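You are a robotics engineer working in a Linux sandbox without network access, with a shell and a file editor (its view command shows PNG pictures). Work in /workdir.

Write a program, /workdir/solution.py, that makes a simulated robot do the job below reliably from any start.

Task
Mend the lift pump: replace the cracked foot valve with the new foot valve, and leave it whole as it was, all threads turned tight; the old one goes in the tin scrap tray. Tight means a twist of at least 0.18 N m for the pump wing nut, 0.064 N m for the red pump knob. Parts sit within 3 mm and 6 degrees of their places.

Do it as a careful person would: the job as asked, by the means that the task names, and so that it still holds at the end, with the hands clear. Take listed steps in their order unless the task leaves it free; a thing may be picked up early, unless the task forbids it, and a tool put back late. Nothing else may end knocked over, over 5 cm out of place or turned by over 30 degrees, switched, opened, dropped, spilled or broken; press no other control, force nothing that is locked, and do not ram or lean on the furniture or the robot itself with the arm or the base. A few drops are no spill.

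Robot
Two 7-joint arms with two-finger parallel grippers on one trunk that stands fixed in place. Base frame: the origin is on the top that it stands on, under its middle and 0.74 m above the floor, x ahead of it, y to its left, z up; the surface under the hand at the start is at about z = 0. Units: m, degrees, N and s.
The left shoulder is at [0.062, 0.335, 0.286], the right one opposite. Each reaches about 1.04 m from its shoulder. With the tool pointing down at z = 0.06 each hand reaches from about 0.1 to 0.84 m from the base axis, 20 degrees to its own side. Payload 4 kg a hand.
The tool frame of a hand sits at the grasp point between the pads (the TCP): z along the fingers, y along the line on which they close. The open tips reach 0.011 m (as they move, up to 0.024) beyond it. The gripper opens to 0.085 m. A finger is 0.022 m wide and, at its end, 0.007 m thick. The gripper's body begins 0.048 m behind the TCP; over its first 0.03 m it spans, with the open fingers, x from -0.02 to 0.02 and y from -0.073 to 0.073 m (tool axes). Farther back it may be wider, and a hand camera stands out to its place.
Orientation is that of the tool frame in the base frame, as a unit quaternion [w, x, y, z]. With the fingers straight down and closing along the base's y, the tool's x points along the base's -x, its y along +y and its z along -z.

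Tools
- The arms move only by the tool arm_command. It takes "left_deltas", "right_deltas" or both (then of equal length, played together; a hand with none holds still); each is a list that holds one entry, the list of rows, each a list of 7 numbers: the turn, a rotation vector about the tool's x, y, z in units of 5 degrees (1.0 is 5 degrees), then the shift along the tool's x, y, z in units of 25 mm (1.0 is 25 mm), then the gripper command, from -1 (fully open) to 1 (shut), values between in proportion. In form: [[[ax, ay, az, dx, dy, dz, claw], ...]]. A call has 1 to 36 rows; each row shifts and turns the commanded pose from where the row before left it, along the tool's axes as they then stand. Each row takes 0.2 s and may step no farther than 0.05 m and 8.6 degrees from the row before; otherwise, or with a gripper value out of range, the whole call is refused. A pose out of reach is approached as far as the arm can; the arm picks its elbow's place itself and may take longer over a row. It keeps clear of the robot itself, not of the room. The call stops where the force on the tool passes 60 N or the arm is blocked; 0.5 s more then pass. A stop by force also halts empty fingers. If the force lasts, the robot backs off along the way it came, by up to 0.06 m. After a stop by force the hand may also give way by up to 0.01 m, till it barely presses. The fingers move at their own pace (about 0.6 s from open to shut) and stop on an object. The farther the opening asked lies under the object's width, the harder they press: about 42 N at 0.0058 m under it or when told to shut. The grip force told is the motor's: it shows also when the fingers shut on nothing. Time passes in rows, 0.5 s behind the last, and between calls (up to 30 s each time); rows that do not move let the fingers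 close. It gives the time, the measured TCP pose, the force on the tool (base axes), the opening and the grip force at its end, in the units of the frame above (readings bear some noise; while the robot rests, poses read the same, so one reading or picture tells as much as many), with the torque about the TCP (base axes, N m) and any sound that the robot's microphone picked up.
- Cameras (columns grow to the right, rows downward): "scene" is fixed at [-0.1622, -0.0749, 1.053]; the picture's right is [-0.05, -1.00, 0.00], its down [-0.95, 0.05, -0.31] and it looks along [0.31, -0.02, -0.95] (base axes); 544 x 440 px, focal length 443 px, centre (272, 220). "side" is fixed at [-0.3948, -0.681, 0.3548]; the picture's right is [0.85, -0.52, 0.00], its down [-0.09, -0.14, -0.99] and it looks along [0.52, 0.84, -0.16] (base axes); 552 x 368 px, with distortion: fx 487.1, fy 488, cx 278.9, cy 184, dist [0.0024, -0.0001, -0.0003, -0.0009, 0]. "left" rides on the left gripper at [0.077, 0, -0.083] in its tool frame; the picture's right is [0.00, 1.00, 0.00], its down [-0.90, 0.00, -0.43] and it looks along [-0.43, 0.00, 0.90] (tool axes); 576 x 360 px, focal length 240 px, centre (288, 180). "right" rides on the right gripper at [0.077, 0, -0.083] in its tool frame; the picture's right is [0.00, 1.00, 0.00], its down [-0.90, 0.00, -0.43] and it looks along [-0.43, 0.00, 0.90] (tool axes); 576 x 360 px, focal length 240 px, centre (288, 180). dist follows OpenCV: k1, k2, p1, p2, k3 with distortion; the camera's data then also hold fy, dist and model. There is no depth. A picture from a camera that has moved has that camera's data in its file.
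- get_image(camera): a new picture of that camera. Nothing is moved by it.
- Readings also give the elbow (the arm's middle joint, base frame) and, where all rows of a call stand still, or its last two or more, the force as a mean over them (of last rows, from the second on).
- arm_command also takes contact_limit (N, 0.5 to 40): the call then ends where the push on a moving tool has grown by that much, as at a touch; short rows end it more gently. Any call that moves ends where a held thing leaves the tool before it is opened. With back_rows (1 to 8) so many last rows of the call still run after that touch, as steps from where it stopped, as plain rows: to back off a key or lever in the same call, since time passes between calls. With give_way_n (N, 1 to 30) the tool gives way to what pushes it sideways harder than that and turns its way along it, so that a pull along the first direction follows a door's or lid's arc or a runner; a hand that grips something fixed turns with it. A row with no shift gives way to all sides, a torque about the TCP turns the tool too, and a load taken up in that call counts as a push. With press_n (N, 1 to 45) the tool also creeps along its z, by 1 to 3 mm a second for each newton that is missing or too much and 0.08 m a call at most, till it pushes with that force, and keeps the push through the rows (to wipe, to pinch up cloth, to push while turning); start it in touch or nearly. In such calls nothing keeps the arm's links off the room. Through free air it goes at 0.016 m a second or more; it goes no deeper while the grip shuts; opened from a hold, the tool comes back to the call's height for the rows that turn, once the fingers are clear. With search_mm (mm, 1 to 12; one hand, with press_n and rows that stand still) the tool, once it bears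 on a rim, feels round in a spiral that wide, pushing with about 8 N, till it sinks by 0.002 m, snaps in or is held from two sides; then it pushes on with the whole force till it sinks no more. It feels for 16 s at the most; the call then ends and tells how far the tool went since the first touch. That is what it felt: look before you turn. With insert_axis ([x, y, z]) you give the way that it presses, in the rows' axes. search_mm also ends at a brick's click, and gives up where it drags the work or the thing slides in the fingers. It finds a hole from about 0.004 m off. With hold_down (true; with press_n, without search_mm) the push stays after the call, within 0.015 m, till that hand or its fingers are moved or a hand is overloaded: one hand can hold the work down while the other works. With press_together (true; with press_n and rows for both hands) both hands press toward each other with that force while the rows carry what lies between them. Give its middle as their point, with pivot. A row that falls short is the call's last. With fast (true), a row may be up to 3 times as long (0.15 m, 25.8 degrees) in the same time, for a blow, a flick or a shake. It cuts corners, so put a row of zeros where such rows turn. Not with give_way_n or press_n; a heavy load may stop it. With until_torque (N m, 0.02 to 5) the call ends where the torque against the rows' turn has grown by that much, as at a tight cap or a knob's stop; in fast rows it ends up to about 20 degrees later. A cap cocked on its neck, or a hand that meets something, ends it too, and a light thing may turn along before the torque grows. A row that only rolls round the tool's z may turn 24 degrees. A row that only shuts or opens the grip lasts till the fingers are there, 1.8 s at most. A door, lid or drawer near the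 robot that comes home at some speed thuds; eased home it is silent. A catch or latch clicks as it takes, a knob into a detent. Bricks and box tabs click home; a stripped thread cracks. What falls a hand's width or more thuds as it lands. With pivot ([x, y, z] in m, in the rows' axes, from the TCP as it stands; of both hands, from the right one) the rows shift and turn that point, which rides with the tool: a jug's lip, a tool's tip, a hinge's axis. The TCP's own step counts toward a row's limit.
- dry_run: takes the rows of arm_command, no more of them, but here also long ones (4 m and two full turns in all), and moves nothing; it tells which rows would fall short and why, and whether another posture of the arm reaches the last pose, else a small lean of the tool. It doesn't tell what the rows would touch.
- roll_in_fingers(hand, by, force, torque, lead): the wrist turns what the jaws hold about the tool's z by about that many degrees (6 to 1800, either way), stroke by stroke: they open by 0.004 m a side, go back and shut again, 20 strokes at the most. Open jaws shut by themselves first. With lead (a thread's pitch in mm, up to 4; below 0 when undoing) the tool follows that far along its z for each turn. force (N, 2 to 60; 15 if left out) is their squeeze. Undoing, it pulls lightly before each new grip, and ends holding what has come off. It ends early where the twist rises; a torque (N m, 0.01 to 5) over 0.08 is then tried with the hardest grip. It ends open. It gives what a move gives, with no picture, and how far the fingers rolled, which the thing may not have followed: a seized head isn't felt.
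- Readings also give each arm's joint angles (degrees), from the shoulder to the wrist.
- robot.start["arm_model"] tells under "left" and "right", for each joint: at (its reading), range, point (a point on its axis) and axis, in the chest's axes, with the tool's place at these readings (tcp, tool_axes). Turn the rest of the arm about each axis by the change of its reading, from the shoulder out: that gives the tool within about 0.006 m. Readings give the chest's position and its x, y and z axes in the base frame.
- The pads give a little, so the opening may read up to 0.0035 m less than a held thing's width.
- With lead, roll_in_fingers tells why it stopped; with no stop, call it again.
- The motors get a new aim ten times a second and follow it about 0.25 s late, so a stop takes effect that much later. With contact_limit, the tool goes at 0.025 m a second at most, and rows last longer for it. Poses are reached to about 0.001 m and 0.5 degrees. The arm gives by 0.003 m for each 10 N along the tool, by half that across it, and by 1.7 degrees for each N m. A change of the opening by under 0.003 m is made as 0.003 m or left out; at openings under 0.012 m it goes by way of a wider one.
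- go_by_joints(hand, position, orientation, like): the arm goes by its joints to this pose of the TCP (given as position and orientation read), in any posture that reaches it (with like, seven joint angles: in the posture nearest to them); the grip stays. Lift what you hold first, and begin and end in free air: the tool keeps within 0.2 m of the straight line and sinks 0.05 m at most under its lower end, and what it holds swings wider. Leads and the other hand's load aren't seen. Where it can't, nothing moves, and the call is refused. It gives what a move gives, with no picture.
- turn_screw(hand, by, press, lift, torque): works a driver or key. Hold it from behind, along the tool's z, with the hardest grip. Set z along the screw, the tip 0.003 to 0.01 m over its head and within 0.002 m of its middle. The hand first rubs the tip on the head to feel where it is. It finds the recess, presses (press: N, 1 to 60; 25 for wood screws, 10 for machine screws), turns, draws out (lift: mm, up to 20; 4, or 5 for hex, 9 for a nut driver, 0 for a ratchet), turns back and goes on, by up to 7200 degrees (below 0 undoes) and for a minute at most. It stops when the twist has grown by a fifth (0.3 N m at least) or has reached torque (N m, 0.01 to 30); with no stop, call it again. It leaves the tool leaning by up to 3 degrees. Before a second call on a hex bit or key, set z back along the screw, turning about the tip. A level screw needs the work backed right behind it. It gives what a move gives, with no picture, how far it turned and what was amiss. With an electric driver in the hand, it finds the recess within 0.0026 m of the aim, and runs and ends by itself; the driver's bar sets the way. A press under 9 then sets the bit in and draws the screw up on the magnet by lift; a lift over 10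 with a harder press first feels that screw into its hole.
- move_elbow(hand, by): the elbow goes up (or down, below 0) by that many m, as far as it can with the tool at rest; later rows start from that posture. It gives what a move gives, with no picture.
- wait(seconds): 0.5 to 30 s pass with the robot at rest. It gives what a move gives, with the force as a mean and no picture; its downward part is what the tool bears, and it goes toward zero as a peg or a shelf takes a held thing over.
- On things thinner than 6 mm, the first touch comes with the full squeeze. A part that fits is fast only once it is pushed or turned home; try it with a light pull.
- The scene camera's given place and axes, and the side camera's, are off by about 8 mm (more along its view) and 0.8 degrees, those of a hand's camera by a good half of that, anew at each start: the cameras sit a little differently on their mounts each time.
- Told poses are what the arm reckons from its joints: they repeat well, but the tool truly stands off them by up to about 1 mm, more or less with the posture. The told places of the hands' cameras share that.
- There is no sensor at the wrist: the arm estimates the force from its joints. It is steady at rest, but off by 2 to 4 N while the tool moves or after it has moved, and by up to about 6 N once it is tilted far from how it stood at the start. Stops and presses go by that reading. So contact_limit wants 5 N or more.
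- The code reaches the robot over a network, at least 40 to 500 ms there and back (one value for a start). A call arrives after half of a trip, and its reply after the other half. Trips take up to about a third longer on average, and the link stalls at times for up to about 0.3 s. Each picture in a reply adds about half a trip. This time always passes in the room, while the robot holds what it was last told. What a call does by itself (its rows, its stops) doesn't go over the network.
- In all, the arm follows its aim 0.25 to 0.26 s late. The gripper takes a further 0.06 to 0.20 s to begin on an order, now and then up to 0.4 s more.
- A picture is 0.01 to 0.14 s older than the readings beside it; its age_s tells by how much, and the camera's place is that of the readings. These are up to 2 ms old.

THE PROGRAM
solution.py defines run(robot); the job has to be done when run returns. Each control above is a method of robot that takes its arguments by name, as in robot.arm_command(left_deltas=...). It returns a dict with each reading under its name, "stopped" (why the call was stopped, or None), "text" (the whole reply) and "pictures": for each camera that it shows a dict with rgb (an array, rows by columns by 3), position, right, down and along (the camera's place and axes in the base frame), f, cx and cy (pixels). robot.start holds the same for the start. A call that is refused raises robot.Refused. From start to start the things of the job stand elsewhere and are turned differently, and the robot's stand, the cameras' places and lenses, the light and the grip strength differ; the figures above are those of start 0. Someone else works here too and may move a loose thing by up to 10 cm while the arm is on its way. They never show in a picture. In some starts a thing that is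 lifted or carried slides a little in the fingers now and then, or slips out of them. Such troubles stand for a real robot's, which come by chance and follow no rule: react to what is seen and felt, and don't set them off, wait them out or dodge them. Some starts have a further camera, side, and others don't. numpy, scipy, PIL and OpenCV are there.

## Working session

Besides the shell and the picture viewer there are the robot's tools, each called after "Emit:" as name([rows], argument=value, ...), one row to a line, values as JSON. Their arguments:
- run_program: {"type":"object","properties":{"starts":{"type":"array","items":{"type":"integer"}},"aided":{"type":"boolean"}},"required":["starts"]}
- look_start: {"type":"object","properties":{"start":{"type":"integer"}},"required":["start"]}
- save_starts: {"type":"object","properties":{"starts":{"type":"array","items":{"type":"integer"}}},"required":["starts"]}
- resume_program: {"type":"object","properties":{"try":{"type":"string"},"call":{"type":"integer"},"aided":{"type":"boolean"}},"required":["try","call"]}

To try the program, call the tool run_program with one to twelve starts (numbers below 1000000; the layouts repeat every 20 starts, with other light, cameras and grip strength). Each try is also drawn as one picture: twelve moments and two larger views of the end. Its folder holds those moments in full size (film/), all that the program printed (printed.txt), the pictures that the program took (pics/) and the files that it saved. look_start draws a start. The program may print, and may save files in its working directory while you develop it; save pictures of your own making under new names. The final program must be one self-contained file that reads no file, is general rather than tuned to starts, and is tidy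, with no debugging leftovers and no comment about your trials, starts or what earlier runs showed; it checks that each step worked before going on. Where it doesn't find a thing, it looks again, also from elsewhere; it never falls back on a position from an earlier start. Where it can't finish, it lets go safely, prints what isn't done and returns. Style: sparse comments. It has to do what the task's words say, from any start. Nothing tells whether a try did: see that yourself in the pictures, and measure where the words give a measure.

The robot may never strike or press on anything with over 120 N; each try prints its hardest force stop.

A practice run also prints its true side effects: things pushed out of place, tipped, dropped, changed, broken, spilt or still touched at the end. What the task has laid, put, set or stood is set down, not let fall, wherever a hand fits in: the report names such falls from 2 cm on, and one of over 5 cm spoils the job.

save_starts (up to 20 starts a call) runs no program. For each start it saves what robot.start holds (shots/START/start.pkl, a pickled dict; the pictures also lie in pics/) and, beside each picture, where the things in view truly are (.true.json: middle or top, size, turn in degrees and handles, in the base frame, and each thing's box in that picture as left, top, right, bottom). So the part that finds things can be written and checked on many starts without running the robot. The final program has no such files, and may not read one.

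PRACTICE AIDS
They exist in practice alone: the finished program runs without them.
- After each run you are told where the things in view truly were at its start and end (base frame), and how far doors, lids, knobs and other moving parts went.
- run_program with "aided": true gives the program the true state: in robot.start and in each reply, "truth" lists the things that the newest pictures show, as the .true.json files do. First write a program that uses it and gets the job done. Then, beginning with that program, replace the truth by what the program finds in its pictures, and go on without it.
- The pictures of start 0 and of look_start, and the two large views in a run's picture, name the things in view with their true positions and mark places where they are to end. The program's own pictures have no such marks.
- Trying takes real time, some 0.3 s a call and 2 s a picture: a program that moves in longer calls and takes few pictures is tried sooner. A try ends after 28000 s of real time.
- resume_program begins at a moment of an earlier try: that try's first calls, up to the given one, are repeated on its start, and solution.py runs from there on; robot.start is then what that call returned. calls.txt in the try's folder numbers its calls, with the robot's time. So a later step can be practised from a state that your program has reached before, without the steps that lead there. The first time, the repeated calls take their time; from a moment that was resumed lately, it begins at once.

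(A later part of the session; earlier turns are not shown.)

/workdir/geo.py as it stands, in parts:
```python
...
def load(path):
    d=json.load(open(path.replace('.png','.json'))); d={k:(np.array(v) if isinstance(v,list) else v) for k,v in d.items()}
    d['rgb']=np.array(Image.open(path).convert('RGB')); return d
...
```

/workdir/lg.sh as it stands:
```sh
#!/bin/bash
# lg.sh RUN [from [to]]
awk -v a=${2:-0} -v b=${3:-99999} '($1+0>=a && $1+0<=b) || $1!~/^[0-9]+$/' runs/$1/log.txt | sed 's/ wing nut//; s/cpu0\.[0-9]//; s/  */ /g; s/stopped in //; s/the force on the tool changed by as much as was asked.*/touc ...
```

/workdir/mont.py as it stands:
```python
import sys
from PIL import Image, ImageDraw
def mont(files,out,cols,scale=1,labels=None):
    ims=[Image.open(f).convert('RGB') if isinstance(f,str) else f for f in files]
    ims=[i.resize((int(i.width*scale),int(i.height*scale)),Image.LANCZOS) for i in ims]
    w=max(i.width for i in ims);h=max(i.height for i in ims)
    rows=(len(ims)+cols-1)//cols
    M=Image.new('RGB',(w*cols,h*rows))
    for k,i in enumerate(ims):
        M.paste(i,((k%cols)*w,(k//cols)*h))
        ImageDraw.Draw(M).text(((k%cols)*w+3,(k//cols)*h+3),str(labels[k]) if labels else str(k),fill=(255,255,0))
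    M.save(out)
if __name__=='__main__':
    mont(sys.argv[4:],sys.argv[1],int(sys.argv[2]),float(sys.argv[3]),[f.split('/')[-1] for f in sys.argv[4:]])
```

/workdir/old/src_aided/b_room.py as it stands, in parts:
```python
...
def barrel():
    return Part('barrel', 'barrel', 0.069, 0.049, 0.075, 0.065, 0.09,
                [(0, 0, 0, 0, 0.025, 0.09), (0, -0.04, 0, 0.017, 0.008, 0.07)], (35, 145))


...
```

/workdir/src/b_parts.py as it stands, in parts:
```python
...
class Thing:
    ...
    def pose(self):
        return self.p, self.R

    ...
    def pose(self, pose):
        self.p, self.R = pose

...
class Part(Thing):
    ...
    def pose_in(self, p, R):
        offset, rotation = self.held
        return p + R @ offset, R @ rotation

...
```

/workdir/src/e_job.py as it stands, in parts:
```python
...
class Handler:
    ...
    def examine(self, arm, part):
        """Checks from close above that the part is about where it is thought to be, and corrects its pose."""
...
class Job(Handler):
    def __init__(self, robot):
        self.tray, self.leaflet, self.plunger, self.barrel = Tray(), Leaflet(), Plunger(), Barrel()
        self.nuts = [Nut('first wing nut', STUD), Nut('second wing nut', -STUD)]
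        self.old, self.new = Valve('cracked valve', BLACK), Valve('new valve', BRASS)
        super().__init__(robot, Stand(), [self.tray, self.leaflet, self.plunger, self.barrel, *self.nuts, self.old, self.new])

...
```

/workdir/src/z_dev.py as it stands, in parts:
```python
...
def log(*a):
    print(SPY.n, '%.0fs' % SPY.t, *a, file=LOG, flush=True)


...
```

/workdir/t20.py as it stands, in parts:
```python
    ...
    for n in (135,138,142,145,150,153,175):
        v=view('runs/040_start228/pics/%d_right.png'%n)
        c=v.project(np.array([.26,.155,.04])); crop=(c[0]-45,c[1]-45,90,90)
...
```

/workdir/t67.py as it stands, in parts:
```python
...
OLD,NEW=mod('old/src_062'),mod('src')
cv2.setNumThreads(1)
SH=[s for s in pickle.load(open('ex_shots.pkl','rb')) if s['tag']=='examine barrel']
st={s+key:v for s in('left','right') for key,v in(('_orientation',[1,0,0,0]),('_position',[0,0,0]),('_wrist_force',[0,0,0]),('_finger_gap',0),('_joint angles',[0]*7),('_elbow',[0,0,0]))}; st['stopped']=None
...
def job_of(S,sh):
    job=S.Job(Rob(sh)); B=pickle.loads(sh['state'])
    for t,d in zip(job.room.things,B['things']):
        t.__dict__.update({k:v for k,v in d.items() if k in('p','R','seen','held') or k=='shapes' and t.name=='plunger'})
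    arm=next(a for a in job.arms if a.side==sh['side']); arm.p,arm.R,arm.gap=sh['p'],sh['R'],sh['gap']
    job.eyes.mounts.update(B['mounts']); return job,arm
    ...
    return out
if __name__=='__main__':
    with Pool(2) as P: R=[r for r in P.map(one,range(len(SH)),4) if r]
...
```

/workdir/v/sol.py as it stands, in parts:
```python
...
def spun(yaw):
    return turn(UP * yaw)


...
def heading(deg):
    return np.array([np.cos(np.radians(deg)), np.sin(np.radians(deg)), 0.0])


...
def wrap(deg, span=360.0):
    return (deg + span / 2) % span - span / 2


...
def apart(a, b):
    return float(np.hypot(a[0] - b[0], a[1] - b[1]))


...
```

```bash
cd /workdir && python3 - <<'E'
import pickle,numpy as np
for r in pickle.load(open('t67.pkl','rb')):
    if abs(r['old',0][1])>3: print(r['run'],r['n'],r['home'],round(r['rel']),r['old',0][:3],r['new',0][:3])
import glob
out=[]
for f in sorted(glob.glob('runs/*/shots.pkl')):
    if f[5:8]<'047': continue
    for s in pickle.load(open(f,'rb')):
        if (s['tag']=='examine plunger' or s['tag'].startswith('examine') and ('nut' in s['tag'] or 'new valve' in s['tag'])) and s['truth'] and 'state' in s:
            s['run']=f.split('/')[1]; out.append(s)
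from collections import Counter
print(Counter(s['tag'] for s in out))
pl=[s for s in out if 'plunger' in s['tag']]
nu=[s for s in out if 'nut' in s['tag']]
pickle.dump(pl+nu[::2],open('ex2_shots.pkl','wb'))
E
cat > t68.py <<'E'
import sys, pickle, types, cv2, numpy as np, time
from multiprocessing import Pool
src=open('t67.py').read().split("def one")[0].replace("[s for s in pickle.load(open('ex_shots.pkl','rb')) if s['tag']=='examine barrel']","pickle.load(open('ex2_shots.pkl','rb'))")
exec(src)
def one(k):
    sh=SH[k]; S=NEW; rng=np.random.default_rng(k); out=dict(k=k,run=sh['run'],n=sh['n'],kind='plunger' if 'plunger' in sh['tag'] else 'nut')
    d=S.heading(rng.uniform(0,360))*rng.uniform(0,0.035); dy=rng.uniform(-100,100)
    for pert in(0,1,2):
        job,arm=job_of(S,sh); b=next(t for t in job.room.things if t.name==sh['tag'][8:])
        c=[o for o in sh['truth'] if ('cover' if out['kind']=='plunger' else 'wing nut') in o['name'] and 'centre' in o]
        if not c or not b.stands: return
        o=min(c,key=lambda o:S.apart(o['centre'],b.p))
        if o['tilt']>3 or S.apart(o['centre'],b.p)>0.005: return
        out['home']=b.p[2]>0.02
        if pert: b.pose=b.p+d*(pert==1 and not out['home']),S.spun(dy)@b.R
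        ok=job.examine(arm,b); out[pert]=(bool(ok),S.wrap(b.yaw-o['yaw'],180),S.apart(b.p,o['centre'])*1000)
    return out
if __name__=='__main__':
    with Pool(2) as P: R=[r for r in P.map(one,range(len(SH)),4) if r]
    pickle.dump(R,open('t68.pkl','wb'))
    for kind in('plunger','nut'):
      for home in(False,True):
        for key in(0,1,2):
            A=np.array([r[key] for r in R if r['kind']==kind and r['home']==home],float); ok=A[:,0]>0; e=np.abs(A[ok,1])
            print(kind,'home' if home else 'table',key,'n',len(A),'seen',ok.sum(),'yaw err >4:',(e>4).sum(),'>10:',(e>10).sum(),'>20:',(e>20).sum(),'pos>3:',(A[ok,2]>3).sum(),'pos>6:',(A[ok,2]>6).sum())
E
time python3 t68.py
```

```text
048_start6 154 False -46 (True, -72.55922184861265, 1.0168971404046807) (True, 0.2955914257992731, 0.683328368403996)
048_start6 157 False -37 (True, -64.5472143875869, 0.907531676219574) (True, 0.49095847406749726, 0.6581726774083957)
048_start6 160 False -29 (True, -63.9794216373634, 0.9857865416239892) (True, 0.2764334294126911, 0.6856035379651769)
Counter({'examine first wing nut': 353, 'examine plunger': 200, 'examine second wing nut': 144, 'examine new valve': 102})
plunger table 0 n 77 seen 77 yaw err >4: 0 >10: 0 >20: 0 pos>3: 0 pos>6: 0
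plunger table 1 n 77 seen 74 yaw err >4: 0 >10: 0 >20: 0 pos>3: 0 pos>6: 0
plunger table 2 n 77 seen 76 yaw err >4: 1 >10: 1 >20: 1 pos>3: 0 pos>6: 0
plunger home 0 n 111 seen 111 yaw err >4: 0 >10: 0 >20: 0 pos>3: 0 pos>6: 0
plunger home 1 n 111 seen 109 yaw err >4: 0 >10: 0 >20: 0 pos>3: 0 pos>6: 0
plunger home 2 n 111 seen 109 yaw err >4: 0 >10: 0 >20: 0 pos>3: 0 pos>6: 0
nut table 0 n 100 seen 97 yaw err >4: 0 >10: 0 >20: 0 pos>3: 0 pos>6: 0
nut table 1 n 100 seen 71 yaw err >4: 0 >10: 0 >20: 0 pos>3: 0 pos>6: 0
nut table 2 n 100 seen 97 yaw err >4: 0 >10: 0 >20: 0 pos>3: 0 pos>6: 0
nut home 0 n 79 seen 79 yaw err >4: 1 >10: 1 >20: 0 pos>3: 0 pos>6: 0
nut home 1 n 79 seen 79 yaw err >4: 1 >10: 0 >20: 0 pos>3: 0 pos>6: 0
nut home 2 n 79 seen 79 yaw err >4: 1 >10: 0 >20: 0 pos>3: 0 pos>6: 0
real	1m24.153s
user	2m36.134s
sys	0m7.520s
```

```bash
cd /workdir && for s in 062_start277 061_start269; do ls runs/$s/pics/*.png | xargs -n1 basename | sed 's/_right.png//' | tr '\n' ' '; echo; grep get_image runs/$s/calls.txt | awk '{printf "%s@%s ", $1,$2}'; echo; done
```

```text
000_left.png 000 000_scene.png 000_side.png 007_scene.png 015 018 022 026 040 052 058 072 083 088 092 101 107 110 119 125 128 137 143 146 155 161 164 173 179 182 191 197 199 202 207 219 228 239 257 271 274 284 287 290 293 296 305 316 332 347 
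5@12.8 11@25.0 14@29.6 17@34.3 20@44.5 30@78.6 39@95.9 44@102.9 54@136.2 63@151.9 68@158.6 71@162.9 79@175.8 84@182.7 87@188.7 95@201.1 100@208.1 103@212.3 111@225.3 116@233.7 119@241.9 127@256.0 132@262.0 135@265.8 143@279.6 148@286.8 151@292.7 159@305.5 164@323.9 166@326.0 169@330.0 174@337.2 185@356.8 193@370.7 203@391.9 219@445.7 232@463.3 235@468.1 244@483.5 247@487.6 250@492.8 253@498.0 256@505.1 264@517.9 274@536.5 289@589.2 303@610.3 
000_left.png 000 000_scene.png 000_side.png 007_scene.png 015 018 022 025 029 043 055 061 075 086 091 095 104 110 113 122 128 131 140 146 149 158 164 168 177 182 186 194 200 203 212 215 220 232 242 245 249 252 255 264 273 291 304 307 315 325 342 356 
5@12.3 11@24.3 14@27.2 17@31.5 20@35.6 23@45.0 33@76.8 42@92.2 47@98.7 57@130.2 66@144.9 71@151.1 74@155.1 82@166.6 87@172.8 90@178.3 98@189.9 103@195.8 106@200.1 114@211.2 119@218.9 122@224.4 130@236.4 135@242.3 139@246.8 147@258.0 152@263.4 155@267.9 163@279.8 168@286.3 171@292.2 179@302.7 182@306.8 187@312.5 198@330.7 207@344.8 210@348.8 213@353.4 216@358.0 219@363.1 227@374.3 236@384.8 252@436.3 264@452.3 267@457.1 275@468.8 284@479.8 300@531.2 313@547.3 
```

```bash
cd /workdir && A=runs/062_start277/pics; B=runs/061_start269/pics; python3 mont.py v/277a.png 3 0.85 $A/083_right.png $A/088_right.png $A/284_right.png $A/287_right.png $A/290_right.png $A/293_right.png $B/061_right.png $B/232_right.png $B/242_right.png $B/245_right.png $B/249_right.png $B/252_right.png; sed -n 232,256p runs/062_start277/calls.txt | tr '\n' ';'; echo; sed -n 195,220p runs/061_start269/calls.txt | tr '\n' ';'
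```

```text
232 463.3 s get_image;233 464.4 s dry_run;234 467.8 s arm_command;235 468.1 s get_image;236 469.4 s arm_command;237 472.3 s arm_command;238 473.9 s arm_command;239 475.2 s arm_command;240 476.2 s arm_command;241 478.6 s wait;242 479.0 s dry_run;243 483.1 s arm_command;244 483.5 s get_image;245 484.4 s dry_run;246 487.3 s arm_command;247 487.6 s get_image;248 488.2 s dry_run;249 492.3 s arm_command;250 492.8 s get_image;251 493.6 s dry_run;252 497.7 s arm_command;253 498.0 s get_image;254 500.6 s dry_run;255 504.7 s arm_command;256 505.1 s get_image;
195 326.2 s arm_command;196 326.7 s dry_run;197 330.5 s arm_command;198 330.7 s get_image;199 331.8 s arm_command;200 334.5 s arm_command;201 336.0 s arm_command;202 337.4 s arm_command;203 338.3 s arm_command;204 340.6 s wait;205 340.8 s dry_run;206 344.6 s arm_command;207 344.8 s get_image;208 345.9 s dry_run;209 348.5 s arm_command;210 348.8 s get_image;211 349.1 s dry_run;212 353.1 s arm_command;213 353.4 s get_image;214 353.8 s dry_run;215 357.7 s arm_command;216 358.0 s get_image;217 360.8 s dry_run;218 362.9 s arm_command;219 363.1 s get_image;220 364.2 s arm_command;
```

View /workdir/v/277a.png

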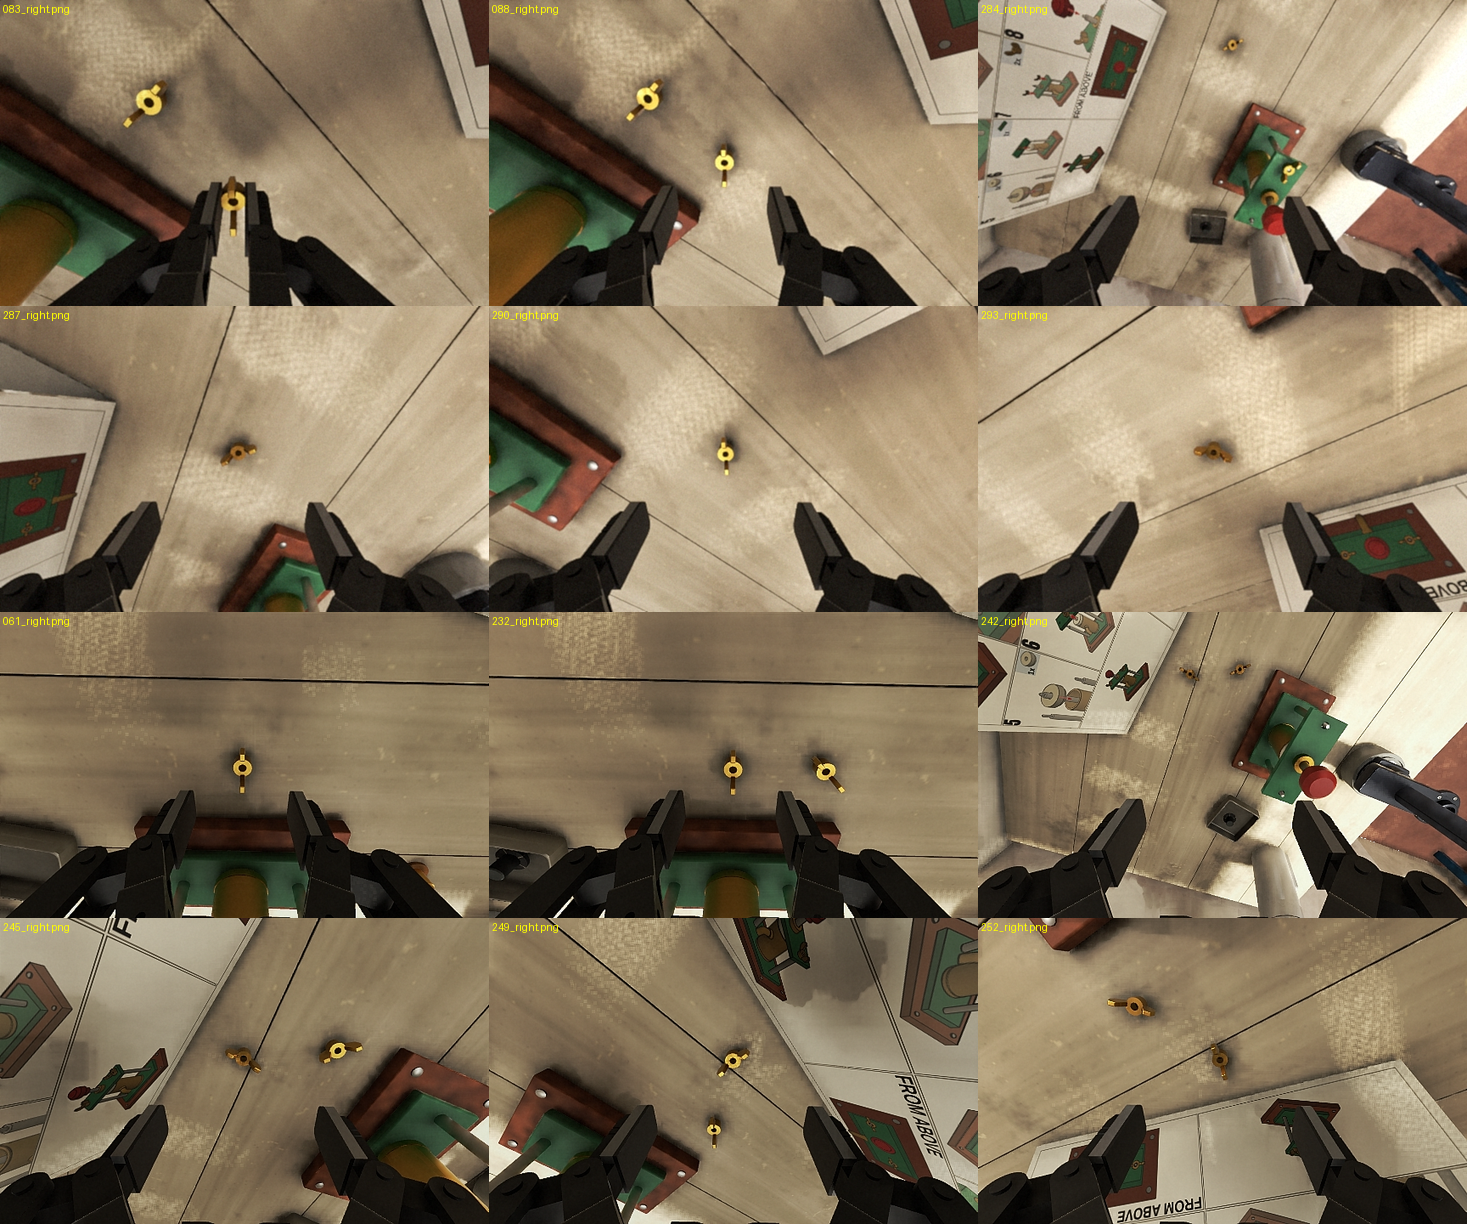

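```bash
cd /workdir && cat > hook_yaw.py <<'E'
_carry, _check = Job.carry, Job.check_grip
BAD = {'n': 0}


def carry(self, arm, poses, above, without=()):
    if arm.load is self.barrel and self.new in without and not BAD['n']:
        BAD['n'] = 1
        by = [55, -55, 25, -20, 130, 180][int(abs(self.new.pose[0][0] * 1e4 + self.barrel.p[1] * 1e4)) % 6]
        log('TRIAL wrong yaw', by)
        poses = [(p, spun(by) @ R, c) for p, R, c in poses]
        got = _carry(self, arm, poses, above, without)
        part = arm.load
        part.held = part.held[0], part.held[1] @ spun(-by)
        part.pose = part.pose_in(arm.p, arm.R)
        return got[0], got[1] @ spun(-by)
    return _carry(self, arm, poses, above, without)


Job.carry = carry
E
python3 build.py dev hook_yaw.py
```

```text
(no output)
```

Emit:
run_program(starts=[276,3,5,10,14,19], aided=true)

```text
start 276: the program ran to its end; ended at 289 s after 170 calls; force stops 0; side effects: none; picture: runs/063_start276/film.png
truly, at the start (base frame, m): new foot valve middle [0.156, -0.254, 0.011], turned 106.0 degrees; pump barrel middle [0.24, 0.105, 0.075], turned -90.0 degrees; pump plunger middle [0.26, 0.105, 0.119], turned -90.0 degrees; pump cover middle [0.26, 0.105, 0.142], turned -90.0 degrees; pump wing nut middle [0.26, 0.161, 0.153], turned -90.0 degrees; pump wing nut middle [0.26, 0.049, 0.153], turned -90.0 degrees; red pump knob middle [0.26, 0.105, 0.195], turned -90.0 degrees; tin scrap tray top [0.325, 0.286, 0.004], turned -80.0 degrees; tin scrap tray middle [0.325, 0.286, 0.012], turned -80.0 degrees; leaflet middle [0.574, 0.063, 0.133], turned -97.0 degrees
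truly, at the end (base frame, m): new foot valve middle [0.261, 0.105, 0.041], turned -121.0 degrees; pump barrel middle [0.354, -0.196, 0.045], turned -141.0 degrees; pump plunger middle [0.26, -0.106, 0.067], turned -105.0 degrees; pump cover middle [0.26, -0.106, 0.049], turned -105.0 degrees; pump wing nut middle [0.381, 0.029, 0.011], turned -136.0 degrees; pump wing nut middle [0.38, 0.104, 0.011], turned -151.0 degrees; red pump knob middle [0.26, -0.106, 0.143], turned -105.0 degrees; cracked foot valve middle [0.326, 0.287, 0.015], turned -105.0 degrees; tin scrap tray top [0.325, 0.286, 0.004], turned -80.0 degrees
Stopped, as no hand gets there. Not done: put in the barrel; put on the plunger and cover; tighten the first wing nut; tighten the second wing nut; take the hand away.

start 3: the program ran to its end; ended at 1191 s after 718 calls; force stops 0; side effects: none; picture: runs/063_start3/film.png
truly, at the start (base frame, m): new foot valve middle [0.241, 0.221, 0.011], turned 2.0 degrees; pump barrel middle [0.455, 0.11, 0.075], turned -180.0 degrees; pump plunger middle [0.455, 0.09, 0.119], turned -180.0 degrees; white rod guide middle [0.455, 0.09, 0.123], turned -180.0 degrees; pump cover middle [0.455, 0.09, 0.142], turned -180.0 degrees; pump wing nut middle [0.511, 0.09, 0.153], turned -180.0 degrees; pump wing nut middle [0.399, 0.09, 0.153], turned -180.0 degrees; red pump knob middle [0.455, 0.09, 0.195], turned -180.0 degrees; tin scrap tray top [0.675, 0.173, 0.004], turned -170.0 degrees; leaflet middle [0.525, -0.305, 0.133], turned -174.0 degrees
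truly, at the end (base frame, m): new foot valve middle [0.456, 0.091, 0.041], turned -9.0 degrees; pump barrel middle [0.454, 0.109, 0.075], turned -179.0 degrees; pump plunger middle [0.455, 0.09, 0.119], turned -179.0 degrees; pump cover middle [0.455, 0.09, 0.142], turned -179.0 degrees; pump wing nut middle [0.515, 0.208, 0.011], turned -106.0 degrees; pump wing nut middle [0.399, 0.09, 0.153], turned -175.0 degrees; red pump knob middle [0.455, 0.09, 0.195], turned -179.0 degrees; cracked foot valve middle [0.675, 0.165, 0.015], turned -165.0 degrees; tin scrap tray top [0.675, 0.173, 0.004], turned -170.0 degrees
Trying again: the first wing nut is not on its stud
Trying again: the first wing nut is stuck
Trying again: the first wing nut is not on its stud
Trying again: the first wing nut is stuck
Trying again: the first wing nut is not on its stud
Trying again: the first wing nut is stuck
Trying again: the first wing nut is not on its stud
Trying again: the first wing nut is stuck
Trying again: the first wing nut is not on its stud
Trying again: the first wing nut is stuck
Trying again: the first wing nut is not on its stud
Trying again: the first wing nut is stuck
Stopped, as it went wrong too often. Not done: tighten the first wing nut; tighten the second wing nut; take the hand away.

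start 5: the program ran to its end; ended at 539 s after 293 calls; force stops 0; side effects: none; picture: runs/063_start5/film.png
truly, at the start (base frame, m): new foot valve middle [0.063, -0.11, 0.011], turned -47.0 degrees; pump barrel middle [0.19, 0.005, 0.075], turned -90.0 degrees; pump plunger middle [0.21, 0.005, 0.119], turned -90.0 degrees; white rod guide middle [0.21, 0.005, 0.123], turned -90.0 degrees; pump cover middle [0.21, 0.005, 0.142], turned -90.0 degrees; pump wing nut middle [0.21, 0.061, 0.153], turned -90.0 degrees; pump wing nut middle [0.21, -0.051, 0.153], turned -90.0 degrees; red pump knob middle [0.21, 0.005, 0.195], turned -90.0 degrees; tin scrap tray top [0.16, 0.197, 0.004], turned -58.0 degrees; leaflet middle [0.505, 0.006, 0.133], turned -97.0 degrees; tin scrap tray middle [0.16, 0.197, 0.012], turned -58.0 degrees
truly, at the end (base frame, m): new foot valve middle [0.21, 0.004, 0.041], turned 55.0 degrees; pump barrel middle [0.191, 0.005, 0.075], turned -93.0 degrees; pump plunger middle [0.21, 0.005, 0.119], turned -90.0 degrees; white rod guide middle [0.21, 0.004, 0.123], turned -90.0 degrees; pump cover middle [0.21, 0.004, 0.142], turned -90.0 degrees; pump wing nut middle [0.21, 0.061, 0.153], turned -90.0 degrees; pump wing nut middle [0.21, -0.051, 0.153], turned -77.0 degrees; red pump knob middle [0.21, 0.005, 0.195], turned -90.0 degrees; cracked foot valve middle [0.163, 0.199, 0.015], turned -90.0 degrees; tin scrap tray top [0.16, 0.197, 0.004], turned -58.0 degrees
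The pump is mended.

start 10: the program ran to its end; ended at 600 s after 318 calls; force stops 0; side effects: none; picture: runs/063_start10/film.png
truly, at the start (base frame, m): new foot valve middle [0.328, -0.032, 0.011], turned 100.0 degrees; pump barrel middle [0.355, 0.11, 0.075], turned -180.0 degrees; pump plunger middle [0.355, 0.09, 0.119], turned 180.0 degrees; white rod guide middle [0.355, 0.09, 0.123], turned 180.0 degrees; pump cover middle [0.355, 0.09, 0.142], turned -180.0 degrees; pump wing nut middle [0.411, 0.09, 0.153], turned -180.0 degrees; pump wing nut middle [0.299, 0.09, 0.153], turned -180.0 degrees; red pump knob middle [0.355, 0.09, 0.195], turned 180.0 degrees; tin scrap tray top [0.563, 0.173, 0.004], turned -161.0 degrees; leaflet middle [0.409, -0.248, 0.133], turned -170.0 degrees
truly, at the end (base frame, m): new foot valve middle [0.356, 0.089, 0.041], turned 108.0 degrees; pump barrel middle [0.355, 0.109, 0.075], turned 178.0 degrees; pump plunger middle [0.354, 0.09, 0.119], turned 180.0 degrees; white rod guide middle [0.355, 0.09, 0.123], turned -180.0 degrees; pump cover middle [0.355, 0.09, 0.142], turned -180.0 degrees; pump wing nut middle [0.411, 0.09, 0.153], turned -174.0 degrees; pump wing nut middle [0.299, 0.09, 0.153], turned -173.0 degrees; red pump knob middle [0.354, 0.09, 0.195], turned 180.0 degrees; cracked foot valve middle [0.566, 0.169, 0.015], turned 165.0 degrees; tin scrap tray top [0.563, 0.173, 0.004], turned -161.0 degrees; leaflet middle [0.409, -0.248, 0.133], turned -170.0 degrees
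Trying again: the barrel does not go home
The pump is mended.

start 14: the program ran to its end; ended at 280 s after 170 calls; force stops 0; side effects: none; picture: runs/063_start14/film.png
truly, at the start (base frame, m): new foot valve middle [0.2, -0.189, 0.011], turned -23.0 degrees; pump barrel middle [0.14, 0.005, 0.075], turned -90.0 degrees; pump plunger middle [0.16, 0.005, 0.119], turned -90.0 degrees; white rod guide middle [0.16, 0.005, 0.123], turned -90.0 degrees; pump cover middle [0.16, 0.005, 0.142], turned -90.0 degrees; pump wing nut middle [0.16, 0.061, 0.153], turned -90.0 degrees; pump wing nut middle [0.16, -0.051, 0.153], turned -90.0 degrees; red pump knob middle [0.16, 0.005, 0.195], turned -90.0 degrees; tin scrap tray top [0.17, 0.187, 0.004], turned 14.0 degrees; leaflet middle [0.563, -0.067, 0.133], turned -87.0 degrees; tin scrap tray middle [0.17, 0.187, 0.012], turned 14.0 degrees
truly, at the end (base frame, m): new foot valve middle [0.16, 0.004, 0.041], turned -56.0 degrees; pump barrel middle [0.318, -0.157, 0.045], turned -156.0 degrees; pump plunger middle [0.325, 0.11, 0.067], turned -105.0 degrees; white rod guide middle [0.325, 0.11, 0.03], turned -105.0 degrees; pump cover middle [0.325, 0.11, 0.049], turned -105.0 degrees; pump wing nut middle [0.28, -0.07, 0.011], turned -137.0 degrees; pump wing nut middle [0.281, 0.005, 0.011], turned 178.0 degrees; red pump knob middle [0.325, 0.11, 0.143], turned -105.0 degrees; cracked foot valve middle [0.176, 0.191, 0.015], turned -150.0 degrees; tin scrap tray top [0.17, 0.187, 0.004], turned 14.0 degrees; leaflet middle [0.563, -0.067, 0.133], turned -87.0 degrees
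Stopped, as no hand gets there. Not done: put in the barrel; put on the plunger and cover; tighten the first wing nut; tighten the second wing nut; take the hand away.

start 19: the program ran to its end; ended at 505 s after 296 calls; force stops 0; side effects: none; picture: runs/063_start19/film.png
truly, at the start (base frame, m): new foot valve middle [0.37, -0.152, 0.011], turned -3.0 degrees; pump barrel middle [0.24, 0.105, 0.075], turned -90.0 degrees; pump plunger middle [0.26, 0.105, 0.119], turned -90.0 degrees; pump cover middle [0.26, 0.105, 0.142], turned -90.0 degrees; pump wing nut middle [0.26, 0.161, 0.153], turned -90.0 degrees; pump wing nut middle [0.26, 0.049, 0.153], turned -90.0 degrees; red pump knob middle [0.26, 0.105, 0.195], turned -90.0 degrees; tin scrap tray top [0.353, 0.287, 0.004], turned -62.0 degrees; tin scrap tray middle [0.353, 0.287, 0.012], turned -62.0 degrees; leaflet middle [0.615, 0.088, 0.133], turned -89.0 degrees
truly, at the end (base frame, m): new foot valve middle [0.26, 0.105, 0.041], turned 31.0 degrees; pump barrel middle [0.241, 0.105, 0.075], turned -91.0 degrees; pump plunger middle [0.261, 0.105, 0.119], turned -91.0 degrees; white rod guide middle [0.26, 0.105, 0.123], turned -90.0 degrees; pump cover middle [0.26, 0.105, 0.142], turned -90.0 degrees; pump wing nut middle [0.26, 0.161, 0.153], turned -86.0 degrees; pump wing nut middle [0.26, 0.049, 0.153], turned -78.0 degrees; red pump knob middle [0.261, 0.105, 0.195], turned -91.0 degrees; cracked foot valve middle [0.356, 0.288, 0.015], turned -105.0 degrees; tin scrap tray top [0.353, 0.287, 0.004], turned -62.0 degrees
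Trying again: the barrel is not in its place
The pump is mended.
```

```bash
cd /workdir; for r in 276 14 5 10 19 3; do echo "=== $r"; W=190 ./lg.sh 063_start$r | awk '/== step 7/{f=1} /== step 8/{f=0} f' | grep -v "match" | head -40; done
```

```text
=== 276
148 259s == step 7 seat barrel
151 264s examine 1.0 barrel [ 366.4 -210.5 0. ] y-140 t0 ERR [0. 0.6 0. ] dy0.5 (true y-141 t0) | r g75.6 F[-1 1 0] 
154 270s grip barrel [ 366.4 -210.5 0. ] y-140 t0 ERR [0. 0.6 0. ] dy0.5 (true y-141 t0) | r g50.0 F[-2 1 0] 
155 271s pull 1.0 barrel [ 367.8 -209.9 8. ] y-140 t0 ERR [1.4 1.1 8. ] dy0.6 (true y-141 t0) | r g50.0 F[-1 1 -5] 
156 272s TRIAL wrong yaw 55
160 275s check_grip barrel [ 365.7 -211.7 29.6] y-139 t1 ERR [ 0.1 0. -0.7] dy1.3 (true y-140 t0) | r g50.0 F[-1 0 -4] 
162 279s stop: row 1 (right): touch
162 279s lower -0.0 barrel [ 366.5 -210.1 -0. ] y-140 t0 ERR [ 0.8 0.8 -30. ] dy-0.0 (true y-140 t0) | r g50.0 F[-1 1 -3] 
164 281s release barrel [ 366.5 -210.1 0. ] y-140 t0 ERR [ 1. 0.9 -30. ] dy-0.0 (true y-140 t0) | r g75.6 F[ 0 1 -1] 
165 281s examine 1.0 barrel [ 366.3 -211.3 0. ] y-141 t0 ERR [-0. -0.2 0. ] dy0.1 (true y-141 t0) | r g75.6 F[ 0 1 -1] 
165 281s recover | r g75.6 F[ 0 1 -1] 
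168 286s recover | r g85.2 F[ 0 1 -1] 
=== 14
148 252s == step 7 seat barrel
151 256s examine 1.0 barrel [ 326.1 -176. 0. ] y-156 t0 ERR [ 1.1 -0.1 -0. ] dy-0.0 (true y-156 t0) | r g75.7 F[-1 1 1] 
154 261s grip barrel [ 326.1 -176. 0. ] y-156 t0 ERR [ 1.1 -0.1 -0. ] dy-0.0 (true y-156 t0) | r g49.9 F[1 3 1] 
155 262s pull 1.0 barrel [ 325.3 -177.1 8. ] y-156 t0 ERR [ 0.5 -0.9 7.9] dy-0.1 (true y-156 t0) | r g49.9 F[ 0 3 -4] 
156 263s TRIAL wrong yaw 130
160 266s check_grip barrel [ 326.7 -175.1 29.4] y-154 t1 ERR [ 0.3 -1.2 -1.7] dy1.0 (true y-155 t0) | r g49.9 F[-1 3 -3] 
162 270s stop: row 1 (right): touch
162 270s lower -0.0006 barrel [ 327.6 -174.7 -0.6] y-155 t0 ERR [ 1. -1.1 -31.7] dy0.1 (true y-155 t0) | r g49.9 F[-2 2 -1] 
164 272s release barrel [ 327.6 -174.7 0. ] y-155 t0 ERR [ 1.3 -1.1 -31. ] dy0.1 (true y-155 t0) | r g75.7 F[0 1 0] 
165 272s examine 1.0 barrel [ 327. -175.5 0. ] y-156 t0 ERR [ 1. -0.7 0. ] dy0.3 (true y-156 t0) | r g75.7 F[0 1 0] 
165 272s recover | r g75.7 F[0 1 0] 
168 277s recover | r g85.0 F[0 1 0] 
=== 5
148 271s == step 7 seat barrel
151 276s MOVED? pump barrel [0.377, -0.291, 0.045] 174.0 0 [0.295, -0.257, 0.045] 180.0 0
151 276s examine 1.0 barrel [ 295.6 -277.6 0. ] y-179 t0 ERR [ 0.2 -1.1 -0. ] dy1.4 (true y180 t0) | r g75.7 F[ 0 0 -1] 
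154 278s examine 1.0 barrel [ 294.5 -277.3 0. ] y180 t0 ERR [-0.5 -0.8 -0. ] dy-0.1 (true y180 t0) | r g75.7 F[ 1 -1 -1] 
157 285s grip barrel [ 294.5 -277.3 0. ] y180 t0 ERR [-0.5 -0.8 -0. ] dy-0.1 (true y180 t0) | r g49.9 F[ 1 -2 0] 
158 286s pull 1.0 barrel [ 294.2 -277.6 8.5] y180 t0 ERR [-0.8 -1. 8.4] dy-0.3 (true y180 t0) | r g49.9 F[ 1 -2 -5] 
159 287s TRIAL wrong yaw -20
162 292s check_grip barrel [209.3 6.7 72.4] y-107 t0 ERR [-0.2 0.3 -1.6] dy2.8 (true y-110 t0) | r g49.9 F[ 0 0 -5] 
164 296s stop: row 1 (right): touch
164 296s lower -0.0013 barrel [210.2 4.9 28.7] y-90 t0 ERR [ -0.4 -6.9 -45.3] dy19.9 (true y-110 t0) | r g49.9 F[ 1 0 -3] 
164 296s insert 1.0 barrel [210.2 4.9 28.7] y-90 t0 ERR [ -0.4 -6.9 -45.3] dy19.9 (true y-110 t0) | r g49.9 F[ 1 0 -3] 
166 299s release barrel [210.2 4.9 30. ] y-90 t0 ERR [ -0.3 -7. -44. ] dy19.9 (true y-110 t0) | r g75.7 F[ 0 1 -1] 
167 299s examine 1.0 barrel [209.4 4.8 30. ] y-92 t0 ERR [-1.1 0.6 0. ] dy0.8 (true y-93 t0) | r g75.7 F[ 0 1 -1] 
=== 10
135 253s == step 7 seat barrel
138 257s examine 1.0 barrel [234.2 -74.9 -0. ] y171 t0 ERR [-0.8 0.3 -0. ] dy0.3 (true y171 t0) | r g75.6 F[ 2 1 -1] 
141 264s grip barrel [234.2 -74.9 -0. ] y171 t0 ERR [-0.8 0.3 -0. ] dy0.3 (true y171 t0) | r g50.2 F[2 0 1] 
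142 265s pull 1.0 barrel [234.1 -76.4 7.2] y171 t0 ERR [-0.8 -0.8 7. ] dy0.3 (true y171 t0) | r g50.2 F[ 2 0 -6] 
143 266s TRIAL wrong yaw 130
146 272s check_grip barrel [406.8 65.1 105. ] y170 t60 ERR [37.7 23.2 5.5] dy39.6 (true y-50 t0) | r g50.2 F[ 2 1 -5] 
148 277s stop: row 1 (right): touch
148 277s lower 0.0126 barrel [355. 90.8 42.6] y-180 t0 ERR [ 16. 34. -30.3] dy50.0 (true y-50 t0) | r g49.8 F[ 1 1 -4] 
150 284s stop: row 3 (right): it sank and bears again, or is held from two sides
150 284s insert 1.0 barrel [347.8 92.9 43. ] y180 t1 ERR [ 9. 36.8 -30.2] dy49.6 (true y-50 t0) | r g49.8 F[ 1 1 -4] 
157 295s check_grip barrel [218.7 -35.9 53.7] y174 t8 ERR [17.9 27.5 -6.5] dy44.4 (true y-50 t29) | r g49.8 F[ 0 0 -5] 
159 299s stop: row 1 (right): touch
159 299s lower 0.0042 barrel [217.7 -36.2 7.6] y174 t8 ERR [ 17.5 27.1 -52.6] dy43.9 (true y-50 t29) | r g49.8 F[ 0 -1 -5] 
161 301s release barrel [217.7 -36.2 0. ] y174 t0 ERR [ 15.7 21.2 -57. ] dy43.9 (true y-50 t29) | r g75.2 F[ 0 0 -2] 
175 322s study barrel [217.7 -36.2 0. ] y174 t0 ERR [38.7 14.2 -0. ] dy25.9 (true y-32 t0) | r g85.1 F[ 0 -1 -1] cpu3.0
175 322s hunt barrel [190.4 -14.8 0. ] y-31 t0 ERR [-0.7 -0.4 0. ] dy0.8 (true y-32 t0) | r g85.1 F[ 0 -1 -1] cpu3.4
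175 322s stand_up barrel [190.4 -14.8 0. ] y-31 t0 ERR [-0.7 -0.4 0. ] dy0.8 (true y-32 t0) | r g85.1 F[ 0 -1 -1] cpu4.3
175 322s recover | r g85.1 F[ 0 -1 -1] cpu4.4
178 333s examine 1.0 barrel [190.6 -14.7 0. ] y-31 t0 ERR [-0.5 -0.3 0. ] dy0.8 (true y-32 t0) | r g75.2 F[ 1 -1 -1] 
181 340s grip barrel [190.6 -14.7 0. ] y-31 t0 ERR [-0.5 -0.3 0. ] dy0.8 (true y-32 t0) | r g50.2 F[ 0 1 -1] 
182 341s pull 1.0 barrel [190.8 -14.2 7.8] y-31 t0 ERR [-0.5 0.1 7.8] dy0.7 (true y-32 t0) | r g50.2 F[ 0 0 -6] 
186 348s check_grip barrel [354.1 89. 72.8] y-178 t1 ERR [-0.3 0. -0.5] dy2.5 (true y-180 t0) | r g50.2 F[ 1 1 -4] 
188 352s stop: row 1 (right): touch
188 352s lower 0.0002 barrel [354.6 89.8 30.2] y-180 t0 ERR [ 0.5 0.4 -42.9] dy0.4 (true y-180 t0) | r g50.2 F[ 1 0 -3] 
188 352s insert 1.0 barrel [354.6 89.8 30.2] y-180 t0 ERR [ 0.5 0.4 -42.9] dy0.4 (true y-180 t0) | r g50.2 F[ 1 0 -3] 
190 355s release barrel [354.6 89.8 30. ] y-180 t0 ERR [ 0.5 0.3 -43. ] dy0.4 (true y-180 t0) | r g75.6 F[ 3 0 -2] 
191 355s examine 1.0 barrel [353.8 90.1 30. ] y179 t0 ERR [-0.8 0.6 0. ] dy0.9 (true y178 t0) | r g75.6 F[ 3 0 -2] 
=== 19
132 228s == step 7 seat barrel
135 231s examine 1.0 barrel [426.2 -60.2 0. ] y-127 t0 ERR [0.5 0.4 0. ] dy0.4 (true y-127 t0) | r g75.1 F[1 3 1] 
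138 236s grip barrel [426.2 -60.2 0. ] y-127 t0 ERR [0.5 0.4 0. ] dy0.4 (true y-127 t0) | r g49.9 F[-1 0 2] 
139 237s pull 1.0 barrel [426.3 -60.1 6.3] y-127 t0 ERR [0.7 0.6 6.3] dy0.3 (true y-127 t0) | r g49.9 F[-1 -1 -3] 
140 238s TRIAL wrong yaw 180
143 243s check_grip barrel [261. 104.9 72.6] y-90 t0 ERR [-38.1 0.1 -0.3] dy0.5 (true y89 t1) | r g49.9 F[ 0 2 -3] 
145 246s stop: row 1 (right): touch
145 246s lower 0.0056 barrel [260.8 105.5 35.6] y-90 t0 ERR [-38.8 0.7 -37.4] dy0.7 (true y89 t1) | r g49.9 F[ 0 2 -2] 
146 247s insert 1.0 barrel [260.4 105.1 30.6] y-90 t0 ERR [-39.2 0.3 -42.4] dy0.7 (true y89 t1) | r g49.9 F[ 0 2 -2] 
148 249s release barrel [260.4 105.1 30. ] y-90 t0 ERR [-39.1 0.2 -43. ] dy0.7 (true y89 t1) | r g75.7 F[1 1 3] 
149 249s examine 1.0 barrel [260.1 105.9 30. ] y90 t0 ERR [ 0.6 -0.1 0. ] dy0.2 (true y90 t0) | r g75.7 F[1 1 3] 
152 254s recover | r g85.3 F[1 1 3] 
155 255s examine 1.0 barrel [260.1 105.5 30. ] y91 t0 ERR [ 0.6 -0.3 0. ] dy0.5 (true y90 t0) | r g75.1 F[0 0 2] 
158 261s grip barrel [260.1 105.5 30. ] y91 t0 ERR [ 0.6 -0.3 0. ] dy0.5 (true y90 t0) | r g49.9 F[0 1 3] 
159 262s pull 1.0 barrel [260. 105.6 37.6] y90 t0 ERR [ 0.4 -0.3 7.7] dy0.5 (true y90 t0) | r g49.9 F[ 0 0 -2] 
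163 269s check_grip barrel [261.2 105.3 72.5] y-89 t1 ERR [ 0.2 0.4 -0.7] dy1.2 (true y-90 t0) | r g49.9 F[2 1 0] 
165 273s stop: row 1 (right): touch
165 273s lower -0.0005 barrel [260.6 105. 29.5] y-90 t0 ERR [ 0. 0.2 -43.6] dy0.1 (true y-90 t0) | r g49.9 F[ 0 2 -1] 
165 273s insert 1.0 barrel [260.6 105. 29.5] y-90 t0 ERR [ 0. 0.2 -43.6] dy0.1 (true y-90 t0) | r g49.9 F[ 0 2 -1] 
167 275s release barrel [260.6 105. 30. ] y-90 t0 ERR [ 0.1 0. -43. ] dy0.1 (true y-90 t0) | r g75.7 F[1 2 3] 
168 275s examine 1.0 barrel [260.5 104. 30. ] y-92 t0 ERR [ 0. -0.5 0. ] dy-0.5 (true y-91 t0) | r g75.7 F[1 2 3] 
=== 3
149 268s == step 7 seat barrel
152 271s examine 1.0 barrel [350. -73. 0.] y144 t0 ERR [0.4 0.9 0. ] dy0.2 (true y144 t0) | l g75.6 F[ 0 0 -2] 
155 278s grip barrel [350. -73. 0.] y144 t0 ERR [0.4 0.9 0. ] dy0.2 (true y144 t0) | l g50.0 F[ 0 0 -1] 
156 279s pull 1.0 barrel [350.7 -73. 7.8] y144 t0 ERR [1.1 0.7 7.8] dy0.3 (true y144 t0) | l g50.0 F[ 0 1 -6] 
157 280s TRIAL wrong yaw 25
160 284s check_grip barrel [456.5 91.3 74. ] y-156 t1 ERR [0.5 1.7 0.1] dy-1.2 (true y-155 t1) | l g50.0 F[ 0 0 -6] 
162 288s stop: row 1 (left): touch
162 288s lower 0.0073 barrel [455.6 90. 37.3] y-180 t0 ERR [ 7.5 2.5 -36.7] dy-24.5 (true y-155 t1) | l g50.0 F[ 0 1 -4] 
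164 294s stop: row 3 (left): it sank and bears again, or is held from two sides
164 294s insert 1.0 barrel [453.4 89.4 29.7] y179 t1 ERR [ 5.2 3. -44.7] dy-25.6 (true y-155 t1) | l g50.0 F[ 0 0 -4] 
166 296s release barrel [453.4 89.4 30. ] y179 t0 ERR [ 5.6 1.9 -44. ] dy-25.6 (true y-155 t1) | l g75.6 F[ 0 0 -2] 
167 296s examine 1.0 barrel [455.2 91. 30. ] y-178 t0 ERR [0.5 1.5 0. ] dy1.0 (true y-179 t0) | l g75.6 F[ 0 0 -2] 
```

```bash
cd /workdir && W=190 ./lg.sh 063_start3 | awk '/== step 9/{f=1} f' | head -90
```

```text
194 337s == step 9 fasten first
197 341s match 0.78 of 1 first
197 341s match 0.78 of 1 first
197 341s examine 1.0 first [456.6 -28.1 0. ] y97 t0 ERR [0.6 0.9 0. ] dy0.8 (true y96 t0) | l g56.0 F[ 1 0 -1] 
200 347s grip first [456.6 -28.1 0. ] y97 t0 ERR [0.6 0.9 0. ] dy0.8 (true y96 t0) | l g14.8 F[ 0 0 -1] 
201 348s pull 1.0 first [456.5 -28.2 8.8] y97 t0 ERR [0.6 0.9 8.8] dy0.6 (true y96 t0) | l g14.8 F[ 0 0 -2] 
205 354s match 0.92 of 1 first
205 354s check_grip first [399.6 90.2 171.7] y-152 t0 ERR [ 0.6 1.2 -1.3] dy0.4 (true y-152 t0) | l g14.8 F[ 0 -1 -1] 
207 357s stop: row 1 (left): touch
207 357s lower 0.0011 first [400.2 90. 149.1] y-152 t0 ERR [ 1.2 1.1 -23.9] dy0.4 (true y-152 t0) | l g14.8 F[ 0 -1 -1] 
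208 365s stop: row 3 (left): it sank and bears again, or is held from two sides
208 365s insert 1.0 first [400.4 91.4 146.6] y-151 t1 ERR [ 1.3 2.5 -26.4] dy0.9 (true y-152 t0) | l g14.0 F[-1 -1 -2] 
211 369s pull 0.0 first [400. 89.9 146.3] y139 t1 ERR [ 1. 1.1 -26.7] dy-69.2 (true y-152 t0) | l g14.0 F[ 0 -4 0] 
213 372s release first [400. 89.9 148. ] y139 t0 ERR [ 1. 0.9 -25. ] dy-69.2 (true y-152 t0) | l g34.0 F[-1 0 -1] 
215 372s match 0.87 of 1 first
215 372s match 0.87 of 1 first
215 372s examine 1.0 first [397.9 92.3 148. ] y118 t0 ERR [-1.1 2.3 -0. ] dy0.9 (true y117 t0) | l g34.0 F[ 0 0 -1] 
215 372s start_thread first [398.8 91.3 147.8] y118 t0 ERR [-0.2 1.3 -0.2] dy0.9 (true y117 t0) | l g34.0 F[ 0 0 -1] 
221 413s spin 117 push -0.0
222 414s spin 97 push -0.8
223 415s spin 77 push -0.7
224 416s spin 57 push -0.3
225 418s spin 37 push 1.8
226 419s spin 17 push 3.6
227 420s spin -3 push 9.6
230 423s match 0.70 of 1 first
230 423s match 0.70 of 1 first
230 423s examine 1.0 first [397.2 91.3 142. ] y-164 t0 ERR [-1.8 1.3 0. ] dy-2.7 (true y-161 t0) | l g34.0 F[-1 0 -2] 
230 423s spin_down 1.0 first [398.5 90.8 142. ] y-164 t0 ERR [-0.5 0.8 0. ] dy-2.7 (true y-161 t0) | l g34.0 F[-1 0 -2] 
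234 430s felt push 0.2 way 4.7 lag [-0. 0.3 0.1] F[-0.3 0.2 -0.9] twist -0.04 tips [22. 20.3 9.1] 
235 431s felt push 8.6 way 5.3 lag [0.2 4.7 0.2] F[-0.8 8.6 -2.1] twist 0.03 tips [22.1 19.9 9.2] 
236 432s felt push 15.5 way 5.9 lag [0.7 9.1 0.6] F[-0.7 15.5 -3.4] twist 0.19 tips [22.7 19.5 9.6] 
237 433s felt push 21.1 way 7.9 lag [ 1.2 11.6 0.5] F[ 0.1 21.1 -4.3] twist 0.31 tips [23.2 17.7 9.5] 
238 434s felt push 23.7 way 8.4 lag [ 1.5 13.6 0.6] F[ 0.5 23.7 -4.9] twist 0.34 tips [23.5 17.1 9.6] 
239 435s felt push 26.1 way 9.4 lag [ 1.5 14.4 0.5] F[ 0.7 26.1 -5.5] twist 0.40 tips [23.5 16.2 9.5] 
242 439s match 0.74 of 1 first
242 439s match 0.74 of 1 first
242 439s examine 1.0 first [395.8 91.4 142. ] y-178 t0 ERR [-3.2 1.4 -0. ] dy-3.7 (true y-174 t0) | l g34.0 F[-1 0 -1] 
242 439s push_wing RAISED Retry the first is not on its stud
242 439s fasten RAISED Retry the first is not on its stud
245 444s recover | l g46.0 F[ 0 -1 -2] 
248 447s match 0.77 of 1 first
248 447s match 0.77 of 1 first
248 447s examine 1.0 first [398.8 90.6 142. ] y-175 t0 ERR [-0.2 0.6 -0. ] dy-0.5 (true y-174 t0) | l g56.0 F[ 0 0 -1] 
251 453s grip first [398.8 90.6 142. ] y-175 t0 ERR [-0.2 0.6 -0. ] dy-0.5 (true y-174 t0) | l g14.8 F[ 0 1 -1] 
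253 455s pull 0.0 first [398.6 90.8 142.1] y-174 t0 ERR [-0.4 0.8 0.1] dy-0.5 (true y-174 t0) | l g14.8 F[ 0 0 -1] 
255 458s release first [398.6 90.8 142.1] y-174 t0 ERR [-0.4 0.8 0.1] dy-0.5 (true y-174 t0) | l g56.4 F[-1 -1 -2] 
255 458s start_thread RAISED Retry the first is stuck
255 458s fasten RAISED Retry the first is stuck
258 462s recover | l g68.4 F[-1 -1 -2] 
262 468s stop: row 4 (left): touch
262 468s spin 2052 push 1.5
263 470s stop: row 1 (left): touch
263 470s spin 2030 push 1.8
264 471s stop: row 1 (left): touch
264 471s spin 2007 push 1.6
265 473s stop: row 1 (left): touch
265 473s spin 1984 push 0.1
266 474s stop: row 1 (left): touch
266 474s spin 1962 push -0.4
267 476s stop: row 1 (left): touch
267 476s spin 1940 push -2.7
268 477s stop: row 1 (left): touch
268 477s spin 1917 push -3.4
269 479s stop: row 1 (left): touch
269 479s spin 1894 push -1.7
270 481s stop: row 1 (left): touch
270 481s spin 1872 push -1.5
271 482s stop: row 1 (left): touch
271 482s spin 1850 push -2.8
272 484s stop: row 1 (left): touch
272 484s spin 1827 push -3.7
273 487s stop: row 7 (left): touch
273 487s spin 1670 push 2.1
274 489s stop: row 1 (left): touch
274 489s spin 1647 push 1.9
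275 490s stop: row 1 (left): touch
275 490s spin 1624 push 2.1
276 492s stop: row 1 (left): touch
276 492s spin 1602 push 1.6
277 493s stop: row 1 (left): touch
277 493s spin 1580 push -0.2
278 495s stop: row 1 (left): touch
278 495s spin 1557 push -3.5
279 496s stop: row 1 (left): touch
279 496s spin 1534 push -5.1
280 498s stop: row 1 (left): touch
280 498s spin 1512 push -2.5
281 500s stop: row 1 (left): touch
281 500s spin 1490 push -3.4
```

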